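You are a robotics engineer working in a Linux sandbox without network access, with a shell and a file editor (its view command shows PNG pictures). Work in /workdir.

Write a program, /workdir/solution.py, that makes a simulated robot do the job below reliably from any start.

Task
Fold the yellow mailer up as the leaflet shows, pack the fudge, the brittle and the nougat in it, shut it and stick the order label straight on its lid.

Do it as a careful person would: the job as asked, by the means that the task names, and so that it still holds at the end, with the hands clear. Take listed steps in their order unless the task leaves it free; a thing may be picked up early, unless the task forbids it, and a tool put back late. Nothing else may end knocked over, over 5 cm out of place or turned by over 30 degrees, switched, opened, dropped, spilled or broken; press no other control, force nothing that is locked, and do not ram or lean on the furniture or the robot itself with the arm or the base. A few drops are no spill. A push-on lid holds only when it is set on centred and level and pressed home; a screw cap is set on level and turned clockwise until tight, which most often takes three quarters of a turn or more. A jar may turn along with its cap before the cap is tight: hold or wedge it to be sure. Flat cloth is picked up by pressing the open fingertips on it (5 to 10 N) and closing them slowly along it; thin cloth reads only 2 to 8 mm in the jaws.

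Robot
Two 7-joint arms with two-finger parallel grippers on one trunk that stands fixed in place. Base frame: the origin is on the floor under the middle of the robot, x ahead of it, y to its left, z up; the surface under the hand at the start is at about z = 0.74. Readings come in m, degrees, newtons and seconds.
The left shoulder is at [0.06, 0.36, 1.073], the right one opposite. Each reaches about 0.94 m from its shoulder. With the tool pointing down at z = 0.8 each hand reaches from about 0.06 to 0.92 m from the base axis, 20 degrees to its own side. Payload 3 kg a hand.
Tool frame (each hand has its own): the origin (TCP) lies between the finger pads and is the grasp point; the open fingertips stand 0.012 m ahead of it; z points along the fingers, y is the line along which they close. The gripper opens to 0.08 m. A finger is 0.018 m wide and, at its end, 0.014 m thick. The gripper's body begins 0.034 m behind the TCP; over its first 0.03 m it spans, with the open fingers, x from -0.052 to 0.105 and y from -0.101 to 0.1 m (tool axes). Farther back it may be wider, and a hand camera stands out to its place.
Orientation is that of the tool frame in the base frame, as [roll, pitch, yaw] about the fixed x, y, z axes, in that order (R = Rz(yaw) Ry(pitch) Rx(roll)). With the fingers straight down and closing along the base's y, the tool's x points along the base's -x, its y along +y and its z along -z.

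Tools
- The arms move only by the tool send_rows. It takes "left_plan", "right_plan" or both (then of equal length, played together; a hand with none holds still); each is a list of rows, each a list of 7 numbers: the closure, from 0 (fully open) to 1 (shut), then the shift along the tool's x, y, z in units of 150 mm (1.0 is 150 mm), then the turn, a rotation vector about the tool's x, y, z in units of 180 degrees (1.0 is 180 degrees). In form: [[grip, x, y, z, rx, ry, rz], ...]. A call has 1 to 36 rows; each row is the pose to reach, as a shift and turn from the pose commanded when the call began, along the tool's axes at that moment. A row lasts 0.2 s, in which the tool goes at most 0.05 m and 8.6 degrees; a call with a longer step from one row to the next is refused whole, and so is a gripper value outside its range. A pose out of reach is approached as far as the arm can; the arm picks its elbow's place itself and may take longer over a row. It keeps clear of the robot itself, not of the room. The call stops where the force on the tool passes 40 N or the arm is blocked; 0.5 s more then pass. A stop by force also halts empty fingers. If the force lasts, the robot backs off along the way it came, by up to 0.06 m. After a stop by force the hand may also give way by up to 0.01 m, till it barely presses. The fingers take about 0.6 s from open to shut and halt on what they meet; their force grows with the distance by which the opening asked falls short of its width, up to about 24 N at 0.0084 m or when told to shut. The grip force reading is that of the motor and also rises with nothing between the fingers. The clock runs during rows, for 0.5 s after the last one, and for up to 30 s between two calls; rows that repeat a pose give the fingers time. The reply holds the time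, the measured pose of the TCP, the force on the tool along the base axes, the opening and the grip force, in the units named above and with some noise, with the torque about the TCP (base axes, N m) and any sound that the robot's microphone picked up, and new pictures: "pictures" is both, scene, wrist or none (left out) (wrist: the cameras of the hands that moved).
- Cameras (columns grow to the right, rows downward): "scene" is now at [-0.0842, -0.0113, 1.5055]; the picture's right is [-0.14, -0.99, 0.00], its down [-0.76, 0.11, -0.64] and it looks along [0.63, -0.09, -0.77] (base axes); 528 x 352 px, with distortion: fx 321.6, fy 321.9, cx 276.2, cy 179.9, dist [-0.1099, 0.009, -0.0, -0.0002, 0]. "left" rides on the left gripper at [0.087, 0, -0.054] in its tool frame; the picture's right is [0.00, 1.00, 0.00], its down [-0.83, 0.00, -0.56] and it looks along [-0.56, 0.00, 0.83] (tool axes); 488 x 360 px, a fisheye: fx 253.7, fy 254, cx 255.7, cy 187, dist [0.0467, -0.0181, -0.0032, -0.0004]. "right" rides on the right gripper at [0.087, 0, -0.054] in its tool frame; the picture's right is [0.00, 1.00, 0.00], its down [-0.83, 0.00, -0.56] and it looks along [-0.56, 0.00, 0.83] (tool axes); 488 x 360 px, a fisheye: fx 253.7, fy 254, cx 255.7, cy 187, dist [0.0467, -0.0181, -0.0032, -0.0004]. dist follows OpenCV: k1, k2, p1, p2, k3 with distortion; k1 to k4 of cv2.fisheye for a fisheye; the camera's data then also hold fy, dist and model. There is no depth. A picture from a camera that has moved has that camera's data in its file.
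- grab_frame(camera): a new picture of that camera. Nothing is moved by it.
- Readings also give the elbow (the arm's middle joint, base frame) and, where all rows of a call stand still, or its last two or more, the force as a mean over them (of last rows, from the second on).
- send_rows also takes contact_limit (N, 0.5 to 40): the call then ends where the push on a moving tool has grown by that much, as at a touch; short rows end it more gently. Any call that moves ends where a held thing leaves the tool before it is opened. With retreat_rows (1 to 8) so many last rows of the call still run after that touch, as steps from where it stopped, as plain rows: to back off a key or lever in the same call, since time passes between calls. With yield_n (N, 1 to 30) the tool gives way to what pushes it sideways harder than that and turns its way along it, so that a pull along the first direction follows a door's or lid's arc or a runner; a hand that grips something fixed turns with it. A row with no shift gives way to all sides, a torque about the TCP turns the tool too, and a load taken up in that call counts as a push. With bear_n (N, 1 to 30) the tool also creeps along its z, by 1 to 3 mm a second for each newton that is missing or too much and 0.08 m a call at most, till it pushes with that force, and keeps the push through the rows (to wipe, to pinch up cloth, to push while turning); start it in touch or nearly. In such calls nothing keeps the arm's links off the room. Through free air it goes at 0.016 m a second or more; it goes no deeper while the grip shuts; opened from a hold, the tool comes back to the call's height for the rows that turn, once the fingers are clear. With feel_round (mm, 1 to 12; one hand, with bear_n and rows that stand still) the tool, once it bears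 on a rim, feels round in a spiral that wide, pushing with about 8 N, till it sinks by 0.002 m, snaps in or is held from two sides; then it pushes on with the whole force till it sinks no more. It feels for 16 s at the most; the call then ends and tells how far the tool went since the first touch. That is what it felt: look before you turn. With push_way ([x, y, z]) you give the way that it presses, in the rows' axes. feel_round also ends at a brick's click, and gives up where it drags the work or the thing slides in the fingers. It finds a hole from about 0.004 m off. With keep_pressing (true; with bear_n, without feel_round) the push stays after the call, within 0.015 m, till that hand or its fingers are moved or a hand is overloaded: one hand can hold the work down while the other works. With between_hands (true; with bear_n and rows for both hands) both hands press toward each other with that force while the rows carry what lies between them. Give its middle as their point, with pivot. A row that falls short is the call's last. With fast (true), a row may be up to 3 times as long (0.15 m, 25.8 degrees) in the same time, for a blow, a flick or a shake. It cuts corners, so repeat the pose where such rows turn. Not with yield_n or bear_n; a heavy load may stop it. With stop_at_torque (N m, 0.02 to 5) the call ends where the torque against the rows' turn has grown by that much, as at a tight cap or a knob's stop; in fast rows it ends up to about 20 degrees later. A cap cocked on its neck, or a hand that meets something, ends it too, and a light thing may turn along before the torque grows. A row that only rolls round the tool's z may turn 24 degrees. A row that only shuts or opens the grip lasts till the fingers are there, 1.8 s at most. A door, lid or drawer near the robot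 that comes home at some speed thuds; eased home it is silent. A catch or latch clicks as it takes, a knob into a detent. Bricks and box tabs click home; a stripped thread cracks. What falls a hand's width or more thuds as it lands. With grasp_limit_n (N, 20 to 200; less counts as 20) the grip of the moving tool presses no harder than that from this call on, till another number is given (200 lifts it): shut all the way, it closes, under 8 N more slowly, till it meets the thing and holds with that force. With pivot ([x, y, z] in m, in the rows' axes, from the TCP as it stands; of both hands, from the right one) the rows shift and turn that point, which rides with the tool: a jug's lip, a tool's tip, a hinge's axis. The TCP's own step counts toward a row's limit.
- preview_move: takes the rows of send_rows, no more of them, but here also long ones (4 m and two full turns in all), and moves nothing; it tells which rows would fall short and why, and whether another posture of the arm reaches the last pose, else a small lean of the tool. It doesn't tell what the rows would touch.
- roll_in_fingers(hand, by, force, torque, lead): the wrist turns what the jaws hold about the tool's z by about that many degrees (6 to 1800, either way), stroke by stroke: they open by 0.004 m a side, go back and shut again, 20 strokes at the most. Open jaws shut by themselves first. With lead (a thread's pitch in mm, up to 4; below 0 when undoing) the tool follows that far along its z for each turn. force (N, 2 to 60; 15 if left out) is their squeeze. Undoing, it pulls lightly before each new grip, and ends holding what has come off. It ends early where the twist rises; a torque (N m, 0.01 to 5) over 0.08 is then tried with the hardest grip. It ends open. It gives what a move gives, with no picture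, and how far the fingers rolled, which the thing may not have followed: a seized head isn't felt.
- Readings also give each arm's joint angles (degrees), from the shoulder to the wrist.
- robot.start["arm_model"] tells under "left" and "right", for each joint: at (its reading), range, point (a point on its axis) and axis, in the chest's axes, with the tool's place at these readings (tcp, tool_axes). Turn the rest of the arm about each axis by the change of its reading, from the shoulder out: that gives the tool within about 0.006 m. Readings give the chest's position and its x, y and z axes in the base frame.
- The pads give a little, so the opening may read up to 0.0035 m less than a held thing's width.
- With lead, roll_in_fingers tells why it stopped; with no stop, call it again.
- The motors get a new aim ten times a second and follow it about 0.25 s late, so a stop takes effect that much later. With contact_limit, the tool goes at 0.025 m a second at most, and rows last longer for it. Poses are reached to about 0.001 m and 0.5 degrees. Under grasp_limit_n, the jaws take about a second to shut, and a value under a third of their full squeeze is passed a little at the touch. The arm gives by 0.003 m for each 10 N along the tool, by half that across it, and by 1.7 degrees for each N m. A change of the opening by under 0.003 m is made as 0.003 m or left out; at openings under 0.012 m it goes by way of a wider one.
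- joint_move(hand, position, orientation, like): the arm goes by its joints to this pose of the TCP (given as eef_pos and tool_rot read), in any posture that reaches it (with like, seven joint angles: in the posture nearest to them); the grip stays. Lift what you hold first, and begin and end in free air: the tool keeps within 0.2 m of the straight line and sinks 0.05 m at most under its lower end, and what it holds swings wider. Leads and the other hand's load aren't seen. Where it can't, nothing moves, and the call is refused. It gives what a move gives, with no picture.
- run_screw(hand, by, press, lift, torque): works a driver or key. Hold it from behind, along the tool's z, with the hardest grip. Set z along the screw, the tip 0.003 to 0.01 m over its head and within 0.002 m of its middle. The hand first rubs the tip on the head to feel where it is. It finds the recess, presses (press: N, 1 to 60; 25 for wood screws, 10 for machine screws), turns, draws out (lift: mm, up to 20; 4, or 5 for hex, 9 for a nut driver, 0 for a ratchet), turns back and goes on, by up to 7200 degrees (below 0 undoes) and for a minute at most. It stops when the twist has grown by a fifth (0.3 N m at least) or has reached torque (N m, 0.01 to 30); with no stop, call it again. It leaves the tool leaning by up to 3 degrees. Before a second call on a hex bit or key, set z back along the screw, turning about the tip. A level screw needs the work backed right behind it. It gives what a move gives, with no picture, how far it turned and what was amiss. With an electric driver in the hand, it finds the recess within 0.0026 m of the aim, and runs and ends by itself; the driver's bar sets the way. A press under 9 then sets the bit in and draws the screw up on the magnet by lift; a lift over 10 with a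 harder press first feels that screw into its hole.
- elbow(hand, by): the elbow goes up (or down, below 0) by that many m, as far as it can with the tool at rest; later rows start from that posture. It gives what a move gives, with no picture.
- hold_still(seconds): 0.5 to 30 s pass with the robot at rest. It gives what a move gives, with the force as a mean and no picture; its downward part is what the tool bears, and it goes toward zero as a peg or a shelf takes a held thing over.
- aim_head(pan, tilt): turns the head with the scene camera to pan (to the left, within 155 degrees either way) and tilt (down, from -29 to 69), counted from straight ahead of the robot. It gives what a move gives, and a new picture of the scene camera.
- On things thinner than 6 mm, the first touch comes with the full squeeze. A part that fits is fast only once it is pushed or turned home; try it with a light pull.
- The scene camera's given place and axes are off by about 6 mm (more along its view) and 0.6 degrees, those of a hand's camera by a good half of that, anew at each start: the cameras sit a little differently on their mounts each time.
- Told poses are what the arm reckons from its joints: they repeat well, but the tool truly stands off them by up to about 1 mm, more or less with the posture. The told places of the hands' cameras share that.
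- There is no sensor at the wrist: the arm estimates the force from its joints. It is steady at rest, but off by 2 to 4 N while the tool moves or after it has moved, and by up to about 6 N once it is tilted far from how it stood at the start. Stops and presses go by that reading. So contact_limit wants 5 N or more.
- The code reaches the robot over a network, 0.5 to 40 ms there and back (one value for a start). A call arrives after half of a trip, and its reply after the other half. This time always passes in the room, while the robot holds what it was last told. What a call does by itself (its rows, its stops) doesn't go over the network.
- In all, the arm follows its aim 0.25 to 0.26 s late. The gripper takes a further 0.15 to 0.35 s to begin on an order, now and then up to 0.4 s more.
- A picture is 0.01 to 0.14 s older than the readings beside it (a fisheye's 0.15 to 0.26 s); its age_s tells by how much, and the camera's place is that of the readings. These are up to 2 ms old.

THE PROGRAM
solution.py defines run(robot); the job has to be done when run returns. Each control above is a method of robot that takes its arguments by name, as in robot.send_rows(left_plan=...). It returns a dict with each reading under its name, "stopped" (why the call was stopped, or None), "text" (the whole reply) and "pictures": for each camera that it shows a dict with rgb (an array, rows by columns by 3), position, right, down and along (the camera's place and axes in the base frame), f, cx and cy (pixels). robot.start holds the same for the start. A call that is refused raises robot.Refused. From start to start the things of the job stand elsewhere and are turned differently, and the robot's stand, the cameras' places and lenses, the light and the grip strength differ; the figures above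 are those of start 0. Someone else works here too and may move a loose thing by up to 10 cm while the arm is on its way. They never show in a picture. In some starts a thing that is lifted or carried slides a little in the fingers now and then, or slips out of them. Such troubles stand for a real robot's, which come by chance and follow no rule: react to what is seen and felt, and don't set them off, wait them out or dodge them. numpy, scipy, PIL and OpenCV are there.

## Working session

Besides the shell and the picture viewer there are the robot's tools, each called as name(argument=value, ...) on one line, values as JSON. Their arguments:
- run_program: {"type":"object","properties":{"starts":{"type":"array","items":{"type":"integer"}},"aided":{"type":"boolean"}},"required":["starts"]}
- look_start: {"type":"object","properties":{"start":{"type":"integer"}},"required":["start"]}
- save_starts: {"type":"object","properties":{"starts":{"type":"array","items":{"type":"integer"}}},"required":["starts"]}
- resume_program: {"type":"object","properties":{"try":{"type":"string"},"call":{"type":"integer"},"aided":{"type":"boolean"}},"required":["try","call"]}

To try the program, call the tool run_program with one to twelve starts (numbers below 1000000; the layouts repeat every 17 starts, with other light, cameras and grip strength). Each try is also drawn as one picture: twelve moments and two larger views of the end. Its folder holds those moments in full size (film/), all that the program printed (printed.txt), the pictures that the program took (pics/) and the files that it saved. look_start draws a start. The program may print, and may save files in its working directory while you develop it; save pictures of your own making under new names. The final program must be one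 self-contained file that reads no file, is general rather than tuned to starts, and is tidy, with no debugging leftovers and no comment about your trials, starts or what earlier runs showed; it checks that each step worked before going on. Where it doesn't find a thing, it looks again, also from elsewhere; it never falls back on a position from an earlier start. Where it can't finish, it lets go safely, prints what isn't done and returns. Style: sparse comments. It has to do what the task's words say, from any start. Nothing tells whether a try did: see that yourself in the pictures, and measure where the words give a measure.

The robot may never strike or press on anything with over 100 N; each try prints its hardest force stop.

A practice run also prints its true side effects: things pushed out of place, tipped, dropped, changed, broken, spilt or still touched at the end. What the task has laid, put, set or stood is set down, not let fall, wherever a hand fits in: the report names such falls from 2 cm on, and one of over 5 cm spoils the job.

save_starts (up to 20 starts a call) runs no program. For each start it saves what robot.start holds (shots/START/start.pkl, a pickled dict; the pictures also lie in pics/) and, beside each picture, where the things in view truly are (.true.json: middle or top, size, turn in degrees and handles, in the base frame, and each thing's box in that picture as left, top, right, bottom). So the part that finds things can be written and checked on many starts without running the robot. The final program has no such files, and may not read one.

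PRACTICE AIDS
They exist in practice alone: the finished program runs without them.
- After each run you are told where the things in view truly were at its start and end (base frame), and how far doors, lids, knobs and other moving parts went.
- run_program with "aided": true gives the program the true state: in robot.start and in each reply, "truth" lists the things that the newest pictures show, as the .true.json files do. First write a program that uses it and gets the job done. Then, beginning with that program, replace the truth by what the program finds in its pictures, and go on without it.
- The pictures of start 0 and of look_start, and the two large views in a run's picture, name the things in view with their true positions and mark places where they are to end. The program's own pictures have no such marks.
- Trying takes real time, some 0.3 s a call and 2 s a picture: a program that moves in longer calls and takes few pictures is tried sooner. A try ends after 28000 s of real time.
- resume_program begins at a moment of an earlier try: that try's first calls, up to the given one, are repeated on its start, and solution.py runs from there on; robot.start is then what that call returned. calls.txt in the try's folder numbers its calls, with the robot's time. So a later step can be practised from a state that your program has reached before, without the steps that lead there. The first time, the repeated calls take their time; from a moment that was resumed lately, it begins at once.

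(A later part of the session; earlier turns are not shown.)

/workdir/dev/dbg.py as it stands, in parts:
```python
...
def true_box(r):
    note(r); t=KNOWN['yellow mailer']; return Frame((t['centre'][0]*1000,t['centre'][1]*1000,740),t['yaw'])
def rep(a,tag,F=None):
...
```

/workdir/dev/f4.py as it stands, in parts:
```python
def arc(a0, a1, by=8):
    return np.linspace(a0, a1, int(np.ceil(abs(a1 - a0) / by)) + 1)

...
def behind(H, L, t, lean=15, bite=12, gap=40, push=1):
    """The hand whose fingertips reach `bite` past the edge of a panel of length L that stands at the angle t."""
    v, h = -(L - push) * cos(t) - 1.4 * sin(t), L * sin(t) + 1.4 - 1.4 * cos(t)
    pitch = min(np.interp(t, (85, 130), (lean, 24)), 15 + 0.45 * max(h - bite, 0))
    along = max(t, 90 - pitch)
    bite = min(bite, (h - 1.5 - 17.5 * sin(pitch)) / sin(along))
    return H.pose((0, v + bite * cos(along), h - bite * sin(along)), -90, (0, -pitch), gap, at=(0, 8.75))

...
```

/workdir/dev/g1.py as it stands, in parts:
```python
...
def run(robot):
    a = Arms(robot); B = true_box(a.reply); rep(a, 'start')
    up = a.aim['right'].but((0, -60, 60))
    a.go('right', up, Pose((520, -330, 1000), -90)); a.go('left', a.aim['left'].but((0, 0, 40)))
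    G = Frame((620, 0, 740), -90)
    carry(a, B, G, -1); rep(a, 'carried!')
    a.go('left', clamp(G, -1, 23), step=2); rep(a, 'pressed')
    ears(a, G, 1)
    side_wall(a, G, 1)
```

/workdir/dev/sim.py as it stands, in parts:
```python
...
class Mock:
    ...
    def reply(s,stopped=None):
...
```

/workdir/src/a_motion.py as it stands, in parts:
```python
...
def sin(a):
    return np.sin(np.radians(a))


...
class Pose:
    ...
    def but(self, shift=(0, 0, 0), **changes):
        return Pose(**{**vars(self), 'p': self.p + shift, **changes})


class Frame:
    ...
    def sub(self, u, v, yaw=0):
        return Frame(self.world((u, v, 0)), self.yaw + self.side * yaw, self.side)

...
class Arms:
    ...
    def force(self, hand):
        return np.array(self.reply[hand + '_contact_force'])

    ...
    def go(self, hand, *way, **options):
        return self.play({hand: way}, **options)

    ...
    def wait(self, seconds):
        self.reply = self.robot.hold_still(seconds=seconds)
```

View /workdir/v/a.png

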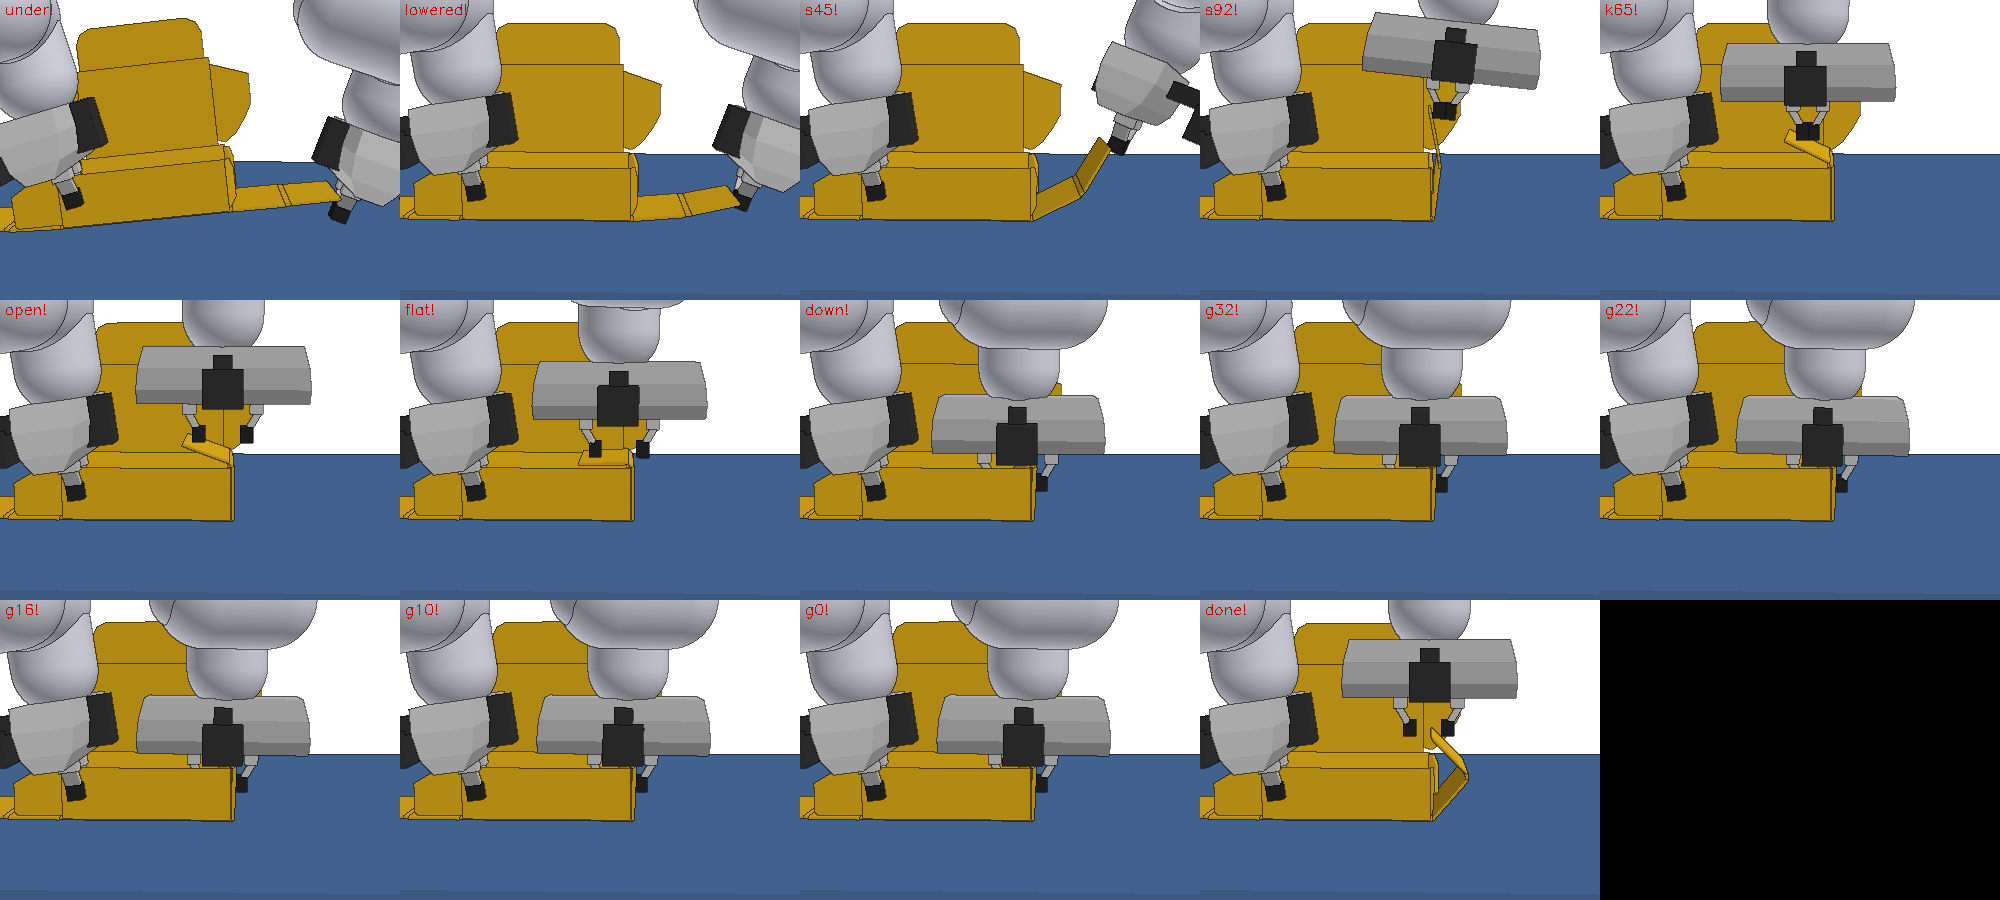

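```bash
cd /workdir; sed -i "s/a.go('left', a.aim\['left'\].but((0, 0, 40)))/a.go('left', a.aim['left'].but((0, 60, 100)), clamp(B, -1, 200, 40))/" dev/g1.py; cat src/a_motion.py dev/dbg.py dev/g1.py > solution.py
```

```text
(no output)
```

resume_program(try="030_start9", call=42, aided=true)

```text
start 9: the program ran to its end; ended at 168 s after 33 calls; force stops 4, the hardest at 44 N; side effects: sw box front is still touched; sw box right side is still touched; sw box right inner is still touched; picture: runs/031_start9/film.png
truly, at the start (base frame, m): yellow mailer middle [0.629, -0.001, 0.741], turned -172.0 degrees; fudge middle [0.499, 0.239, 0.748], turned 129.0 degrees; yellow mailer inside top [0.629, -0.005, 0.743], turned -172.0 degrees; brittle middle [0.656, 0.316, 0.748], turned -70.0 degrees; nougat middle [0.496, 0.387, 0.748], turned 102.0 degrees; order label middle [0.46, -0.359, 0.815], turned -112.0 degrees; yellow mailer right back ear middle [0.522, -0.105, 0.741], turned to 0.0 degrees (shut 90.0, open 0.0); yellow mailer right lid wing middle [0.547, -0.192, 0.741], turned to 0.0 degrees (shut 90.0, open 0.0); yellow mailer right outer wall middle [0.502, -0.02, 0.741], turned to -0.0 degrees (shut 90.0, open 0.0); yellow mailer back wall middle [0.642, -0.089, 0.741], turned to -0.0 degrees (shut 90.0, open 0.0); yellow mailer right wall top middle [0.469, -0.025, 0.741], turned to 0.0 degrees (shut 90.0, open 0.0); yellow mailer right inner wall middle [0.437, -0.029, 0.741], turned to 0.0 degrees (shut 90.0, open 0.0); yellow mailer lid middle [0.654, -0.175, 0.741], turned to -0.0 degrees (shut 90.0, open 0.0); yellow mailer right front ear middle [0.496, 0.068, 0.741], turned to -0.0 degrees (shut 90.0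, open 0.0); yellow mailer tuck flap middle [0.666, -0.257, 0.741], turned to -0.0 degrees (shut 90.0, open 0.0); yellow mailer front wall middle [0.616, 0.086, 0.741], turned to 0.0 degrees (shut 90.0, open 0.0)
truly, at the end (base frame, m): yellow mailer middle [0.625, 0.0, 0.742], turned -90.0 degrees; fudge middle [0.499, 0.239, 0.748], turned 129.0 degrees; yellow mailer inside top [0.629, 0.0, 0.743], turned -90.0 degrees; brittle middle [0.656, 0.316, 0.748], turned -70.0 degrees; nougat middle [0.496, 0.387, 0.748], turned 102.0 degrees; order label middle [0.459, -0.36, 0.815], turned -112.0 degrees; yellow mailer right inner wall middle [0.626, -0.075, 0.788], turned to 108.8 degrees (shut 90.0, open 0.0); yellow mailer right wall top middle [0.626, -0.098, 0.804], turned to 22.5 degrees (shut 90.0, open 0.0); yellow mailer right outer wall middle [0.626, -0.099, 0.771], turned to 89.3 degrees (shut 90.0, open 0.0); yellow mailer right front ear middle [0.593, -0.096, 0.77], turned to 89.5 degrees (shut 90.0, open 0.0); yellow mailer left front ear middle [0.565, 0.12, 0.77], turned to -1.0 degrees (shut 90.0, open 0.0); yellow mailer right back ear middle [0.668, -0.095, 0.777], turned to 89.3 degrees (shut 90.0, open 0.0); yellow mailer front wall middle [0.566, -0.001, 0.771], turned to 89.0 degrees (shut 90.0, open 0.0); yellow mailer left outer wall middle [0.625, 0.128, 0.742], turned to 0.7 degrees (shut 90.0, open 0.0); yellow mailer left wall top middle [0.624, 0.16, 0.742], turned to 1.3 degrees (shut 90.0, open 0.0); yellow mailer right lid wing middle [0.712, -0.109, 0.856], turned to -0.3 degrees (shut 90.0, open 0.0)
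truly, parts that move: yellow mailer right back ear turns from 90 (shut) to 0 (open) degrees: 0 at the start, -3.9 to 137.2 on the way, 89.3 at the end; yellow mailer right lid wing turns from 90 (shut) to 0 (open) degrees: 0 at the start, -0.3 to 0 on the way, -0.3 at the end; yellow mailer right outer wall turns from 90 (shut) to 0 (open) degrees: -0 at the start, -0 to 90.5 on the way, 89.3 at the end; yellow mailer back wall turns from 90 (shut) to 0 (open) degrees: -0 at the start, -0 to 78 on the way, 71.8 at the end; yellow mailer right wall top turns from 90 (shut) to 0 (open) degrees: 0 at the start, -0.1 to 60.2 on the way, 22.5 at the end; yellow mailer right inner wall turns from 90 (shut) to 0 (open) degrees: 0 at the start, 0 to 109.4 on the way, 108.8 at the end; yellow mailer lid turns from 90 (shut) to 0 (open) degrees: -0 at the start, -0 to 25.7 on the way, 8.6 at the end; yellow mailer right front ear turns from 90 (shut) to 0 (open) degrees: -0 at the start, -5.5 to 145.4 on the way, 89.5 at the end
```

```bash
cd /workdir; ./lg 9 p; cat runs/031_start9/calls.txt | tail -34 | cut -c1-60 | paste - - -
```

```text
/workdir/runs/031_start9
start 94.7 tf=1.4 l=11 rfe=-1.0 rbe=-1.1 bw=77 [631,-3,742 y-172.0 t0]  L[186.2,0.7,116.5] F[-0.8,-0.4,2.2] g69.9/0 R[1.4,178.9,182.4] F[-0.5,0.5,-1.5] g39.9/0  
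pinched! 107.1 lfe=-1.0 fw=90 lbe=-1.1 bw=74 l=10 rfe=-1.0 [631,-3,742 y-172.0 t0]  L[-77.8,-59.1,39.4] F[-2.2,-1.4,0.8] g2.9/28  
carried! 111.9 lfe=-1.0 fw=89 lbe=-1.1 bw=70 l=10 rfe=-1.0 [622,0,742 y-90.0 t0]  L[-78.0,-60.1,39.4] F[-0.9,4.6,3.1] g2.9/28  
pressed 112.8 lfe=-1.0 fw=90 lbe=-1.1 bw=70 l=10 rfe=-1.0 [622,-1,742 y-90.0 t0]  L[-78.6,-59.8,39.4] F[-1.6,2.3,10.5] g2.9/28  
be! 114.9 rbe=-0.8 lfe=-1.0 fw=90 rfe=-1.0 [622,-1,742 y-90.0 t0]  L[-78.6,-59.7,39.3] F[-1.7,1.6,11.3] g2.9/28 R[139.7,41.7,40.1] F[0.4,0.6,-0.2] g76.0/0  
be45! 117.8 rbe=44 lfe=-1.0 fw=90 rfe=-1.0 low=0.5 [623,0,742 y-89.0 t0]  L[-78.7,-59.2,39.3] F[-1.7,1.0,10.9] g2.9/28 R[110.1,18.5,48.7] F[2.5,0.9,-1.1] g46.8/0  
be90! 120.8 rbe=90 lfe=-1.0 fw=90 low=0.5 rfe=-1.0 bw=78 [623,0,742 y-89.0 t0]  L[-78.6,-59.2,39.1] F[-1.3,2.0,9.9] g2.9/28 R[85.2,24.9,49.1] F[1.9,0.6,1.5] g25.2/0  
be142! 123.1 rbe=137 lfe=-1.0 bw=74 fw=90 low=0.5 l=9 rfe=-1.0 [623,0,742 y-89.0 t0]  L[-78.6,-59.2,39.1] F[-1.4,1.8,9.8] g2.9/28 R[57.3,30.4,49.4] F[2.8,1.3,-0.1] g25.2/0  
be off! 128.7 lfe=-1.0 rbe=77 fw=90 low=0.5 rfe=-1.0 l=9 [623,0,742 y-90.0 t0]  L[-77.6,-60.6,39.0] F[-2.5,2.4,8.7] g2.9/28 R[104.5,16.6,98.8] F[0.2,2.0,0.2] g25.0/0  
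fe! 131.8 lfe=-1.0 rfe=-1.0 fw=90 low=0.5 lbe=-1.0 bw=70 [622,-1,742 y-90.0 t0]  L[-78.5,-59.6,39.0] F[-1.2,1.8,9.6] g2.9/28 R[117.1,-128.4,49.7] F[0.3,0.3,1.1] g75.8/0  
fe90! 134.7 lfe=-1.0 rfe=89 fw=89 low=0.5 rbe=77 [624,1,742 y-89.0 t0]  L[-77.9,-60.4,39.0] F[-1.0,3.1,7.2] g2.9/27 R[105.3,-80.0,49.7] F[2.4,0.5,-0.3] g75.8/0  
fe142! 136.4 rfe=145 lfe=-1.0 fw=89 low=0.5 rbe=77 lbe=-1.0 [622,0,742 y-90.0 t0]  L[-78.0,-59.9,38.9] F[-1.9,2.8,6.6] g2.9/28 R[79.2,-78.1,49.1] F[2.3,2.6,-0.3] g76.0/0  
fe off! 142.2 lfe=-1.0 fw=90 low=0.5 rfe=82 lbe=-1.0 bw=70 [622,0,742 y-90.0 t0]  L[-77.9,-60.0,38.9] F[-2.0,3.5,6.5] g2.9/28 R[121.1,-86.3,109.1] F[1.1,0.5,0.3] g75.8/0  
rolled! 143.6 lfe=-1.0 rfe=82 fw=89 low=2.2 lwt=4.1 lbe=-1.0 [621,1,757 y-90.0 t7]  L[-81.9,-59.4,45.5] F[0.5,2.7,2.8] g2.9/28 R[121.9,-85.0,109.2] F[0.9,-0.2,-0.1] g75.8/0  
under! 145.7 lfe=-1.0 fw=90 low=2.2 lwt=3.8 lbe=-1.0 rfe=82 [621,2,756 y-90.0 t6]  L[-81.6,-59.5,44.8] F[0.7,3.9,3.3] g2.9/28 R[228.4,-6.2,16.8] F[0.2,0.9,-0.6] g0.0/21  
lowered! 147.4 riw=2.9 lfe=-1.0 rwt=3.4 fw=90 low=0.8 row=6 lwt=1.3 rfe=82 lbe=-1.0 [622,0,741 y-90.0 t0]  L[-78.7,-59.7,38.9] F[-4.4,1.2,7.2] g2.9/29 R[227.8,-7.0,17.3] F[2.6,2.0,0.1] g0.0/21  
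s45! 150.3 riw=9 lfe=-1.0 rwt=10 fw=89 low=0.8 row=35 lwt=1.3 rfe=84 rbe=77 [623,0,742 y-89.0 t0]  L[-78.8,-59.5,38.7] F[-1.4,3.7,5.1] g2.9/27 R[198.8,-11.5,82.9] F[2.0,-0.3,-1.8] g0.0/21  
s92! 154.0 riw=6 lfe=-1.0 rwt=7 fw=89 low=0.8 row=86 rfe=89 rbe=88 lwt=1.3 [623,0,742 y-89.0 t0]  L[-78.7,-59.3,38.7] F[-1.3,3.1,6.5] g2.9/28 R[110.9,-10.0,122.9] F[1.9,0.9,0.3] g0.0/21  
k65! 156.1 riw=14 lfe=-1.0 rwt=49 row=90 rfe=90 fw=89 rbe=98 low=0.8 lwt=1.3 [623,0,741 y-89.0 t0]  L[-78.8,-59.4,38.7] F[-2.6,2.3,6.7] g2.9/28 R[67.1,-9.4,98.2] F[1.0,-0.4,4.2] g0.0/21  
open! 157.8 riw=16 rwt=60 lfe=-1.0 row=84 rfe=89 fw=89 rbe=87 low=0.8 lwt=1.3 [623,0,741 y-90.0 t0]  L[-77.7,-60.8,38.6] F[-3.4,2.4,7.3] g2.9/28 R[84.3,-8.3,95.9] F[-1.1,-0.2,3.2] g41.8/0  
flat! 159.1 riw=43 rwt=53 lfe=-1.0 row=85 rfe=89 rbe=88 fw=89 low=0.8 lwt=1.3 [623,-1,741 y-90.0 t0]  L[-78.6,-60.8,38.6] F[-2.8,2.2,6.8] g2.9/28 R[79.2,-8.2,77.2] F[1.1,-0.9,5.1] g41.8/0  
down! 160.5 riw=52 rwt=47 lfe=-1.0 row=90 rfe=90 rbe=97 fw=89 low=0.8 lwt=1.3 [624,0,741 y-90.0 t0]  L[-77.5,-60.8,38.8] F[-2.3,2.1,2.7] g2.9/28 R[77.5,-7.0,72.4] F[0.6,0.9,2.4] g42.0/1 stopped in row 5 (right hand): the force on 
g32! 161.3 rwt=45 riw=57 lfe=-1.0 row=90 rfe=93 rbe=97 fw=89 low=0.8 lwt=1.3 [625,0,742 y-89.0 t0]  L[-79.2,-59.4,38.7] F[-3.5,1.6,3.4] g2.9/28 R[80.4,-7.9,72.7] F[4.1,-0.9,4.7] g34.0/6 stopped in row 2 (right hand): the force on 
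g22! 162.2 rwt=24 riw=102 row=90 rfe=90 lfe=-1.0 rbe=92 fw=89 low=0.7 lwt=1.3 [625,0,742 y-89.0 t0]  L[-79.2,-59.5,38.6] F[-2.6,2.4,1.1] g2.9/28 R[82.3,-7.9,58.7] F[4.2,-1.6,3.8] g32.5/28 stopped in row 2 (right hand): the force o
g16! 163.2 riw=105 rwt=23 row=89 rfe=90 lfe=-1.0 rbe=89 fw=89 low=0.7 lwt=1.3 [626,0,741 y-89.0 t0]  L[-78.6,-59.6,38.4] F[0.8,3.6,2.0] g2.9/27 R[83.3,-7.0,56.3] F[0.4,-3.0,13.9] g36.3/3 stopped in row 2 (right hand): the force on
g10! 164.6 riw=108 rwt=23 row=89 rfe=90 lfe=-1.0 rbe=89 fw=89 low=0.7 lwt=1.3 bw=71 [625,-1,741 y-90.0 t0]  L[-77.4,-60.4,38.4] F[3.6,3.7,1.9] g2.9/28 R[83.6,-5.2,53.5] F[-13.4,5.1,36.1] g34.2/28  
g0! 165.7 riw=109 rwt=23 row=89 rfe=90 lfe=-1.0 rbe=89 fw=89 low=0.7 lwt=1.3 bw=72 [625,-1,741 y-90.0 t0]  L[-77.4,-60.4,38.4] F[4.3,3.6,1.8] g2.9/28 R[83.8,-5.2,53.0] F[-13.1,5.2,35.4] g33.8/28  
done! 167.8 riw=109 rwt=22 row=89 rfe=90 lfe=-1.0 rbe=89 fw=89 low=0.7 lwt=1.3 [625,0,742 y-90.0 t0]  L[-77.7,-60.3,38.7] F[-0.2,2.4,4.6] g2.9/28 R[83.8,-5.6,53.6] F[1.0,-0.0,1.1] g33.6/17  right hand out of reach, approached as f
42 94.7 s hold_still	43 96.8 s send_rows	44 101.8 s send_rows
45 103.9 s send_rows	46 105.4 s send_rows	47 107.1 s send_rows
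48 111.9 s send_rows	49 112.8 s send_rows	50 114.9 s send_rows
51 117.8 s send_rows	52 120.8 s send_rows	53 123.1 s send_rows
54 126.6 s hold_still	55 128.7 s send_rows	56 131.8 s send_rows
57 134.7 s send_rows	58 136.4 s send_rows	59 139.9 s hold_still
60 142.2 s send_rows	61 143.6 s send_rows	62 145.7 s send_rows
63 147.4 s send_rows	64 150.3 s send_rows	65 154.0 s send_rows
66 156.1 s send_rows	67 157.8 s send_rows	68 159.1 s send_rows
69 160.5 s send_rows	70 161.3 s send_rows	71 162.2 s send_rows
72 163.2 s send_rows	73 164.6 s send_rows	74 165.7 s send_rows
75 167.8 s send_rows		
```

View /workdir/runs/031_start9/film.png

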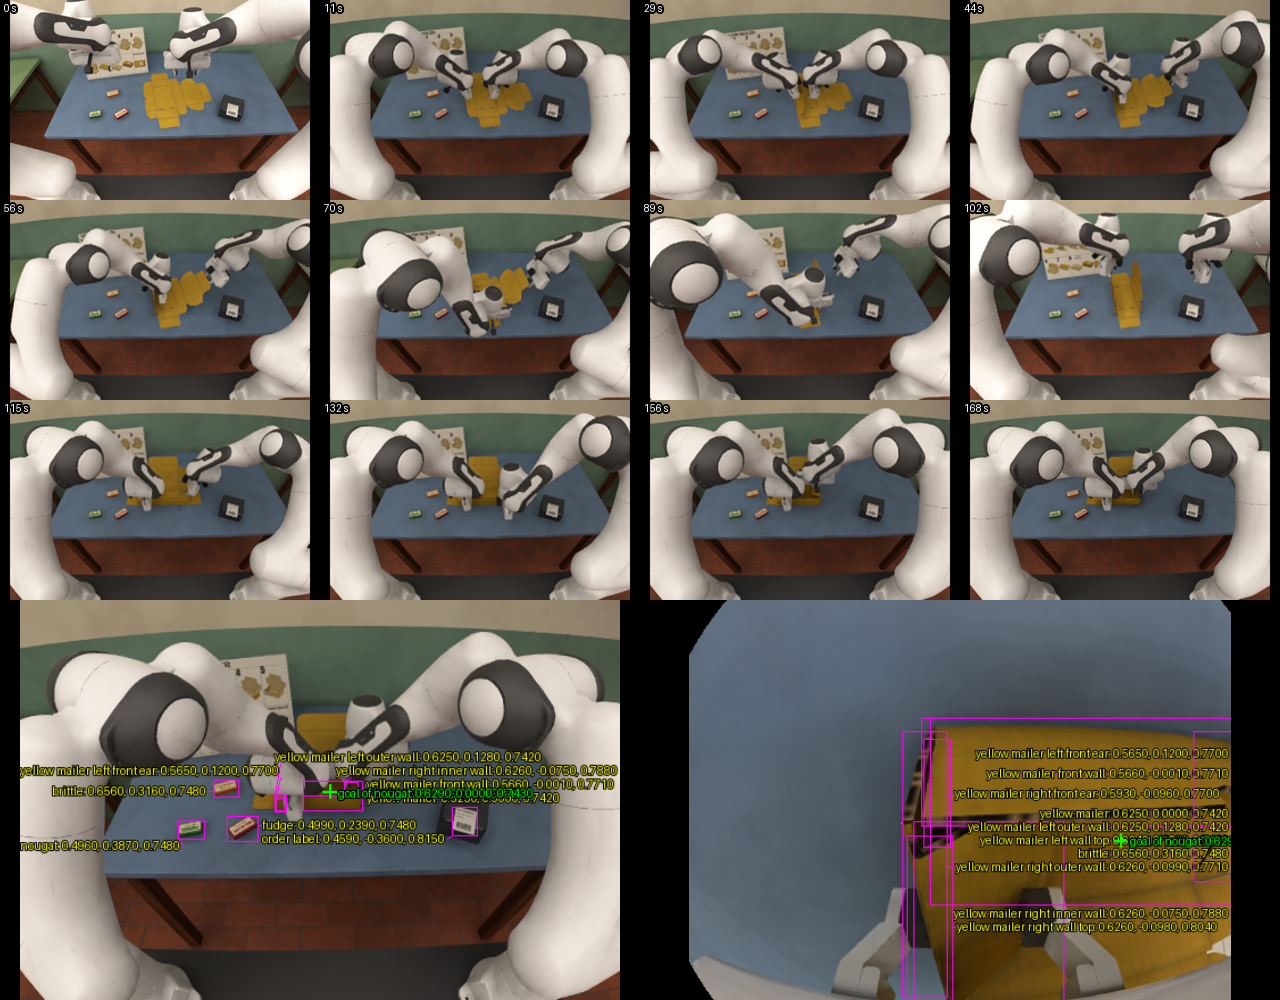

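```bash
cd /workdir; grep -hE "(fw|bw)=1[3-9][0-9]" runs/*/log.txt | sed -E 's/ g[0-9.]+\/[0-9]+//g' | cut -c1-190 | head -24; grep -n "" runs/030_start9/log.txt | sed -E 's/ ([LR])\[[^]]*\] F/ \1/g' | cut -c1-130 | sed -n 5,14p; sed -n 8,22p runs/030_start9/calls.txt | paste - - -
```

```text
f140! 32.0 fw=134 [631,-6,741 y-172.0 t0]  L[0.7,-43.5,39.4] F[1.0,-2.4,5.7] R[-0.7,31.1,17.6] F[2.4,4.4,17.7]  
f145! 25.0 fw=138 lfe=-4.9 rfe=-4.9 [631,-5,741 y-172.0 t0]  L[-24.4,-38.5,41.3] F[3.4,-5.3,6.6] R[-25.4,32.0,17.5] F[1.6,5.1,15.6]  
f145! 24.9 fw=136 lfe=-3.2 rfe=-3.2 [631,-6,741 y-172.0 t0]  L[-24.7,-39.8,41.2] F[-1.5,-4.7,6.3] R[-25.6,31.6,17.1] F[1.7,4.4,12.8]  
5:c45! 13.2 fw=37 bw=0.9 low=0.9 row=0.9 [630,-6,742 y-172.0 t1]  L[-4.5,-6.6,0.5] g0.0/21 R[3.2,4.7,13.8] g71.2/0  
6:let go! 16.2 fw=15 low=0.9 row=0.9 [630,-6,741 y-172.0 t0]  L[-1.9,-0.1,1.7] g0.0/21 R[3.0,4.6,13.4] g71.2/1  
7:in! 18.1 fw=15 low=0.9 row=0.9 [630,-6,741 y-172.0 t0]  L[-3.9,-0.8,-0.3] g39.9/0 R[2.6,3.9,13.3] g71.2/0  
8:f55! 20.2 fw=50 low=0.9 row=0.9 [631,-6,741 y-172.0 t0]  L[1.1,-6.5,1.2] g39.7/0 R[2.1,4.6,13.0] g71.2/1  
9:f90! 22.1 fw=85 low=0.9 row=0.9 [631,-6,741 y-172.0 t0]  L[-2.8,-4.6,-0.5] g39.9/0 R[2.2,4.4,13.6] g71.2/1  
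10:f145! 24.9 fw=136 lfe=-3.2 rfe=-3.2 [631,-6,741 y-172.0 t0]  L[-1.5,-4.7,6.3] g39.7/0 R[1.7,4.4,12.8] g71.2/0  
11:off! 32.4 fw=79 lfe=-1.0 [631,-6,741 y-172.0 t0]  L[-2.3,-0.5,-0.1] g39.9/0 R[2.5,5.0,13.8] g71.2/0  
12:free 33.5 fw=79 lfe=-1.0 rfe=-1.0 [630,-6,742 y-172.0 t0]  L[-2.4,-0.7,0.1] g39.9/0 R[-1.7,-0.3,-1.9] g71.0/0  
13:touch 37.9 fw=79 rfe=-1.0 lfe=-1.0 [630,-4,742 y-172.0 t0]  L[-0.8,0.4,-0.4] g69.9/0 R[-0.4,1.1,-0.5] g0.0/21  
14:hold 39.8 fw=79 rfe=-1.0 lfe=-1.0 [631,-5,741 y-172.0 t0]  L[4.7,-1.4,15.5] g70.1/0 R[-0.5,1.2,-0.5] g0.0/21  
8 16.2 s send_rows	9 18.1 s send_rows	10 20.2 s send_rows
11 22.1 s send_rows	12 24.9 s send_rows	13 29.4 s hold_still
14 32.4 s send_rows	15 33.5 s send_rows	16 36.0 s send_rows
17 37.9 s send_rows	18 39.8 s send_rows	19 40.5 s send_rows
20 43.8 s send_rows	21 47.1 s send_rows	22 48.6 s hold_still
```

```bash
cd /workdir; cat > dev/x1.py <<'E'
def run(robot):
    a = Arms(robot); B = true_box(a.reply); hand = 'left'; L = 58.4
    H = B.sub(-25, -58.9); a.aim['left'].gap = 40; a.aim['right'].gap = 70
    for t in (145, 150, 155, 160, 165, 170, 175):
        a.go(hand, behind(H, L, t, bite=14), step=2); rep(a, 'f%d' % t)
        if a.reply['stopped'] or np.linalg.norm(a.force(hand)) > 24: break
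    a.wait(4); rep(a, 'held')
    a.go(hand, *[behind(H, L + 3, t) for t in arc(145, 65)], behind(H, L + 50, 65)); rep(a, 'off!')
    a.wait(20); rep(a, 'later')
E
cat src/a_motion.py dev/dbg.py dev/f4.py dev/x1.py > solution.py
```

```text
(no output)
```

resume_program(try="030_start9", call=12, aided=true)

```text
start 9: the program ran to its end; ended at 58 s after 8 calls; force stops 1, the hardest at 40 N; side effects: sw box is still touched; picture: runs/032_start9/film.png
truly, at the start (base frame, m): yellow mailer middle [0.629, -0.001, 0.741], turned -172.0 degrees; fudge middle [0.499, 0.239, 0.748], turned 129.0 degrees; yellow mailer inside top [0.629, -0.005, 0.743], turned -172.0 degrees; brittle middle [0.656, 0.316, 0.748], turned -70.0 degrees; nougat middle [0.496, 0.387, 0.748], turned 102.0 degrees; order label middle [0.46, -0.359, 0.815], turned -112.0 degrees; yellow mailer right back ear middle [0.522, -0.105, 0.741], turned to 0.0 degrees (shut 90.0, open 0.0); yellow mailer right lid wing middle [0.547, -0.192, 0.741], turned to 0.0 degrees (shut 90.0, open 0.0); yellow mailer right outer wall middle [0.502, -0.02, 0.741], turned to -0.0 degrees (shut 90.0, open 0.0); yellow mailer back wall middle [0.642, -0.089, 0.741], turned to -0.0 degrees (shut 90.0, open 0.0); yellow mailer right wall top middle [0.469, -0.025, 0.741], turned to 0.0 degrees (shut 90.0, open 0.0); yellow mailer right inner wall middle [0.437, -0.029, 0.741], turned to 0.0 degrees (shut 90.0, open 0.0); yellow mailer lid middle [0.654, -0.175, 0.741], turned to -0.0 degrees (shut 90.0, open 0.0); yellow mailer right front ear middle [0.496, 0.068, 0.741], turned to -0.0 degrees (shut 90.0, open 0.0); yellow mailer tuck flap middle [0.666, -0.257, 0.741],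 turned to -0.0 degrees (shut 90.0, open 0.0); yellow mailer front wall middle [0.616, 0.086, 0.741], turned to 0.0 degrees (shut 90.0, open 0.0)
truly, at the end (base frame, m): yellow mailer middle [0.632, -0.009, 0.741], turned -172.0 degrees; fudge middle [0.499, 0.239, 0.748], turned 129.0 degrees; yellow mailer inside top [0.632, -0.013, 0.743], turned -172.0 degrees; brittle middle [0.656, 0.316, 0.748], turned -70.0 degrees; nougat middle [0.496, 0.387, 0.748], turned 102.0 degrees; order label middle [0.46, -0.359, 0.815], turned -112.0 degrees; yellow mailer back wall middle [0.644, -0.097, 0.741], turned to -0.0 degrees (shut 90.0, open 0.0); yellow mailer front wall middle [0.623, 0.051, 0.771], turned to 86.6 degrees (shut 90.0, open 0.0); yellow mailer left outer wall middle [0.758, 0.009, 0.742], turned to 0.1 degrees (shut 90.0, open 0.0); yellow mailer left back ear middle [0.764, -0.078, 0.742], turned to 0.0 degrees (shut 90.0, open 0.0); yellow mailer left front ear middle [0.739, 0.078, 0.769], turned to -23.5 degrees (shut 90.0, open 0.0); yellow mailer left wall top middle [0.791, 0.014, 0.742], turned to -0.0 degrees (shut 90.0, open 0.0); yellow mailer lid middle [0.657, -0.183, 0.741], turned to 0.0 degrees (shut 90.0, open 0.0); yellow mailer right outer wall middle [0.505, -0.028, 0.742], turned to 0.1 degrees (shut 90.0, open 0.0); yellow mailer right back ear middle [0.524, -0.113, 0.742], turned to 0.0 degrees (shut 90.0, open 0.0); yellow mailer right front ear middle [0.504, 0.044, 0.769], turned to -23.5 degrees (shut 90.0, open 0.0)
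truly, parts that move: yellow mailer right back ear turns from 90 (shut) to 0 (open) degrees: 0 at the start, 0 to 0 on the way, 0 at the end; yellow mailer right lid wing turns from 90 (shut) to 0 (open) degrees: 0 at the start, 0 to 0 on the way, 0 at the end; yellow mailer right outer wall turns from 90 (shut) to 0 (open) degrees: -0 at the start, -0 to 0.9 on the way, 0.1 at the end; yellow mailer back wall turns from 90 (shut) to 0 (open) degrees: -0 at the start, -0 to 3.2 on the way, -0 at the end; yellow mailer right wall top turns from 90 (shut) to 0 (open) degrees: 0 at the start, 0 to 0 on the way, 0 at the end; yellow mailer right inner wall turns from 90 (shut) to 0 (open) degrees: 0 at the start, 0 to 0 on the way, 0 at the end; yellow mailer lid turns from 90 (shut) to 0 (open) degrees: -0 at the start, -0 to -0 on the way, 0 at the end; yellow mailer right front ear turns from 90 (shut) to 0 (open) degrees: -0 at the start, -51.8 to -0 on the way, -23.5 at the end
```

```bash
cd /workdir; ./lg 9 p
```

```text
/workdir/runs/032_start9
f145 26.2 fw=143 lfe=-17 rfe=-17 [631,-6,741 y-172.0 t0]  L[-24.7,-36.0,37.2] F[1.7,-4.5,12.6] g39.7/0 R[-25.5,31.7,17.0] F[1.2,4.2,12.7] g71.2/1  
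f150 27.1 fw=146 lfe=-26 rfe=-26 [631,-6,741 y-172.0 t0]  L[-24.7,-34.4,35.1] F[1.1,-5.8,14.2] g39.7/0 R[-25.5,31.7,17.0] F[1.3,4.8,12.7] g71.2/1  
f155 28.0 fw=150 lfe=-38 rfe=-38 [631,-6,741 y-172.0 t0]  L[-24.8,-32.6,33.3] F[3.1,-7.4,14.4] g39.7/0 R[-25.5,31.7,17.0] F[1.2,4.8,12.6] g71.2/1  
f160 28.9 fw=153 lfe=-52 rfe=-52 [631,-6,741 y-172.0 t0]  L[-24.6,-31.3,31.4] F[6.0,-10.2,17.1] g39.7/0 R[-25.5,31.8,17.0] F[0.8,5.4,11.8] g71.2/1  
f165 29.9 fw=149 lfe=-41 rfe=-41 [632,-8,741 y-172.0 t0]  L[-26.2,-33.4,34.2] F[-2.6,-2.2,6.0] g39.9/0 R[-26.0,30.8,17.3] F[0.1,1.5,0.8] g71.0/0 stopped in row 2 (left hand): the force on the tool passed i 
held 34.5 fw=149 lfe=-41 rfe=-41 [632,-8,741 y-172.0 t0]  L[-26.2,-33.5,34.4] F[-2.0,-2.3,6.5] g39.9/0 R[-25.6,30.3,17.3] F[-1.4,1.7,1.5] g71.0/0  
off! 37.6 fw=87 lfe=-24 rfe=-24 [632,-9,741 y-172.0 t0]  L[-22.6,-116.1,95.0] F[-1.3,-0.1,0.1] g39.9/0 R[-25.7,29.5,17.4] F[0.2,1.3,1.8] g71.0/0  
later 58.1 fw=87 lfe=-24 rfe=-24 [632,-9,741 y-172.0 t0]  L[-23.0,-116.1,95.0] F[-1.5,-0.6,0.9] g39.9/0 R[-25.7,29.4,17.4] F[0.3,0.8,2.3] g71.0/0  
```

```bash
cd /workdir; grep -E "77.3|79.0" runs/030_start9/calls.txt; cat > dev/x2.py <<'E'
def overfold(a, hand, H):
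    L = 226.6
    at = lambda t, bite, sink=0: behind(H, L, t, lean=24, bite=bite, push=2).but((0, 0, -sink))
    a.go(hand, at(125, 22), at(125, 176), step=15); rep(a, 'slid!')
    a.go(hand, *[at(t, 176, np.interp(t, (134, 145), (0, 4))) for t in arc(125, 145, 2)], step=3); rep(a, '145!')
    for t, sink in ((149, 5.5), (152, 6.5)):
        a.go(hand, at(t, 176, sink), step=1.5); rep(a, '%d!' % t)
    a.wait(10); rep(a, 'held')
    a.go(hand, *[at(t, 176) for t in arc(148, 110, 6)], at(110, 176).but(H.R @ (0, -70, 10)), step=15); rep(a, 'off!')
    a.wait(3); rep(a, 'later')

def run(robot):
    a = Arms(robot); B = true_box(a.reply); a.aim['left'].gap = 70; a.aim['right'].gap = 40
    overfold(a, 'right', B.sub(0, 58.9, 180))
    a.go('left', a.aim['left'].but((0, 0, 100))); a.go('right', a.aim['right'].but(B.R @ (0, 20, 150))); rep(a, 'end')
E
python - <<'E'
s=open('/workdir/dev/f4.py').read()
s=s.replace("    pitch = min(np.interp(t, (85, 130), (lean, 24)), 15 + 0.45 * max(h - bite, 0))","    pitch = min(np.interp(t, (85, 130), (lean, 24)), 15 + 0.45 * max(h - bite * (sin(t) if t > 90 else 1), 0))")
open('/workdir/dev/f4.py','w').write(s)
E
cat src/a_motion.py dev/dbg.py dev/f4.py dev/x2.py > solution.py
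```

```text
36 77.3 s send_rows
37 79.0 s send_rows
```

resume_program(try="030_start9", call=36, aided=true)

```text
start 9: the program ran to its end; ended at 105 s after 9 calls; force stops 0; side effects: none; picture: runs/033_start9/film.png
truly, at the start (base frame, m): yellow mailer middle [0.629, -0.001, 0.741], turned -172.0 degrees; fudge middle [0.499, 0.239, 0.748], turned 129.0 degrees; yellow mailer inside top [0.629, -0.005, 0.743], turned -172.0 degrees; brittle middle [0.656, 0.316, 0.748], turned -70.0 degrees; nougat middle [0.496, 0.387, 0.748], turned 102.0 degrees; order label middle [0.46, -0.359, 0.815], turned -112.0 degrees; yellow mailer right back ear middle [0.522, -0.105, 0.741], turned to 0.0 degrees (shut 90.0, open 0.0); yellow mailer right lid wing middle [0.547, -0.192, 0.741], turned to 0.0 degrees (shut 90.0, open 0.0); yellow mailer right outer wall middle [0.502, -0.02, 0.741], turned to -0.0 degrees (shut 90.0, open 0.0); yellow mailer back wall middle [0.642, -0.089, 0.741], turned to -0.0 degrees (shut 90.0, open 0.0); yellow mailer right wall top middle [0.469, -0.025, 0.741], turned to 0.0 degrees (shut 90.0, open 0.0); yellow mailer right inner wall middle [0.437, -0.029, 0.741], turned to 0.0 degrees (shut 90.0, open 0.0); yellow mailer lid middle [0.654, -0.175, 0.741], turned to -0.0 degrees (shut 90.0, open 0.0); yellow mailer right front ear middle [0.496, 0.068, 0.741], turned to -0.0 degrees (shut 90.0, open 0.0); yellow mailer tuck flap middle [0.666, -0.257, 0.741], turned to -0.0 degrees (shut 90.0, open 0.0); yellow mailer front wall middle [0.616, 0.086, 0.741], turned to 0.0 degrees (shut 90.0, open 0.0)
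truly, at the end (base frame, m): yellow mailer middle [0.631, -0.003, 0.742], turned -172.0 degrees; fudge middle [0.499, 0.239, 0.748], turned 129.0 degrees; brittle middle [0.656, 0.316, 0.748], turned -70.0 degrees; nougat middle [0.496, 0.387, 0.748], turned 102.0 degrees; order label middle [0.459, -0.36, 0.815], turned -112.0 degrees; yellow mailer right lid wing middle [0.53, -0.065, 0.858], turned to 0.0 degrees (shut 90.0, open 0.0); yellow mailer right inner wall middle [0.44, -0.031, 0.742], turned to 0.1 degrees (shut 90.0, open 0.0); yellow mailer right wall top middle [0.472, -0.027, 0.742], turned to -0.1 degrees (shut 90.0, open 0.0); yellow mailer tuck flap middle [0.636, -0.036, 0.939], turned to 1.0 degrees (shut 90.0, open 0.0); yellow mailer right front ear middle [0.501, 0.045, 0.769], turned to -1.0 degrees (shut 90.0, open 0.0); yellow mailer right outer wall middle [0.504, -0.022, 0.742], turned to 0.0 degrees (shut 90.0, open 0.0); yellow mailer right back ear middle [0.523, -0.088, 0.77], turned to -24.5 degrees (shut 90.0, open 0.0); yellow mailer lid middle [0.638, -0.049, 0.857], turned to 6.6 degrees (shut 90.0, open 0.0); yellow mailer left lid wing middle [0.745, -0.033, 0.858], turned to 0.0 degrees (shut 90.0, open 0.0); yellow mailer back wall middle [0.639, -0.06, 0.771], turned to 92.6 degrees (shut 90.0, open 0.0); yellow mailer front wall middle [0.621, 0.063, 0.77], turned to 74.9 degrees (shut 90.0, open 0.0)
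truly, parts that move: yellow mailer right back ear turns from 90 (shut) to 0 (open) degrees: 0 at the start, -48.5 to 0 on the way, -24.5 at the end; yellow mailer right lid wing turns from 90 (shut) to 0 (open) degrees: 0 at the start, 0 to 0 on the way, 0 at the end; yellow mailer right outer wall turns from 90 (shut) to 0 (open) degrees: -0 at the start, -0 to 0.1 on the way, 0 at the end; yellow mailer back wall turns from 90 (shut) to 0 (open) degrees: -0 at the start, -0 to 153.2 on the way, 92.6 at the end; yellow mailer right wall top turns from 90 (shut) to 0 (open) degrees: 0 at the start, -0.1 to 0 on the way, -0.1 at the end; yellow mailer right inner wall turns from 90 (shut) to 0 (open) degrees: 0 at the start, 0 to 0.1 on the way, 0.1 at the end; yellow mailer lid turns from 90 (shut) to 0 (open) degrees: -0 at the start, -0 to 22 on the way, 6.6 at the end; yellow mailer right front ear turns from 90 (shut) to 0 (open) degrees: -0 at the start, -5.5 to -0 on the way, -1 at the end
```

```bash
cd /workdir; ./lg 9 p
```

```text
/workdir/runs/033_start9
slid! 80.2 bw=124 l=8 rfe=-1.0 fw=78 [631,-3,742 y-172.0 t0]  L[185.8,1.3,16.6] F[0.5,-2.7,12.5] g69.9/0 R[-0.2,45.3,51.6] F[0.3,2.4,1.7] g39.9/0  
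145! 82.9 bw=141 l=8 rbe=-7 rfe=-1.0 fw=78 lbe=-7 [631,-3,741 y-172.0 t0]  L[185.7,1.3,16.6] F[-0.1,-2.9,12.5] g69.9/0 R[-0.3,34.0,41.7] F[3.2,5.1,13.4] g40.1/1  
149! 84.2 bw=145 l=8 rbe=-16 rfe=-1.0 fw=78 lbe=-16 [631,-3,741 y-172.0 t0]  L[185.7,1.3,16.6] F[-0.5,-2.6,12.2] g69.9/0 R[-0.4,31.6,38.9] F[7.7,4.5,18.5] g40.1/1  
152! 85.3 bw=148 l=8 rbe=-24 rfe=-1.0 fw=78 lbe=-24 [631,-3,741 y-172.0 t0]  L[185.7,1.3,16.6] F[-0.8,-2.5,11.9] g69.9/0 R[-0.3,30.0,36.7] F[8.4,5.3,20.9] g40.1/1  
held 95.8 bw=153 l=4.7 rbe=-48 rfe=-1.0 fw=75 lbe=-48 [631,-3,741 y-172.0 t0]  L[185.7,1.4,16.6] F[-0.1,-2.5,12.2] g69.9/0 R[-0.4,27.7,32.8] F[2.2,-1.0,11.9] g40.1/1  
off! 98.9 bw=93 l=7 rfe=-1.0 rbe=-24 lbe=-24 [631,-3,741 y-172.0 t0]  L[185.7,1.4,16.5] F[0.2,-3.7,13.0] g69.9/0 R[0.2,125.5,67.4] F[-0.1,-0.7,0.1] g39.9/0  
later 102.4 bw=93 rfe=-1.0 l=7 rbe=-24 lbe=-24 [631,-3,741 y-172.0 t0]  L[185.7,1.4,16.5] F[0.3,-3.1,12.7] g69.9/0 R[-0.1,125.8,67.3] F[0.8,-0.9,0.7] g39.9/0  
end 104.8 tf=1.0 rfe=-1.0 rbe=-24 l=7 bw=93 [631,-3,742 y-172.0 t0]  L[185.9,0.4,111.8] F[-1.4,0.3,-0.1] g69.9/0  
```

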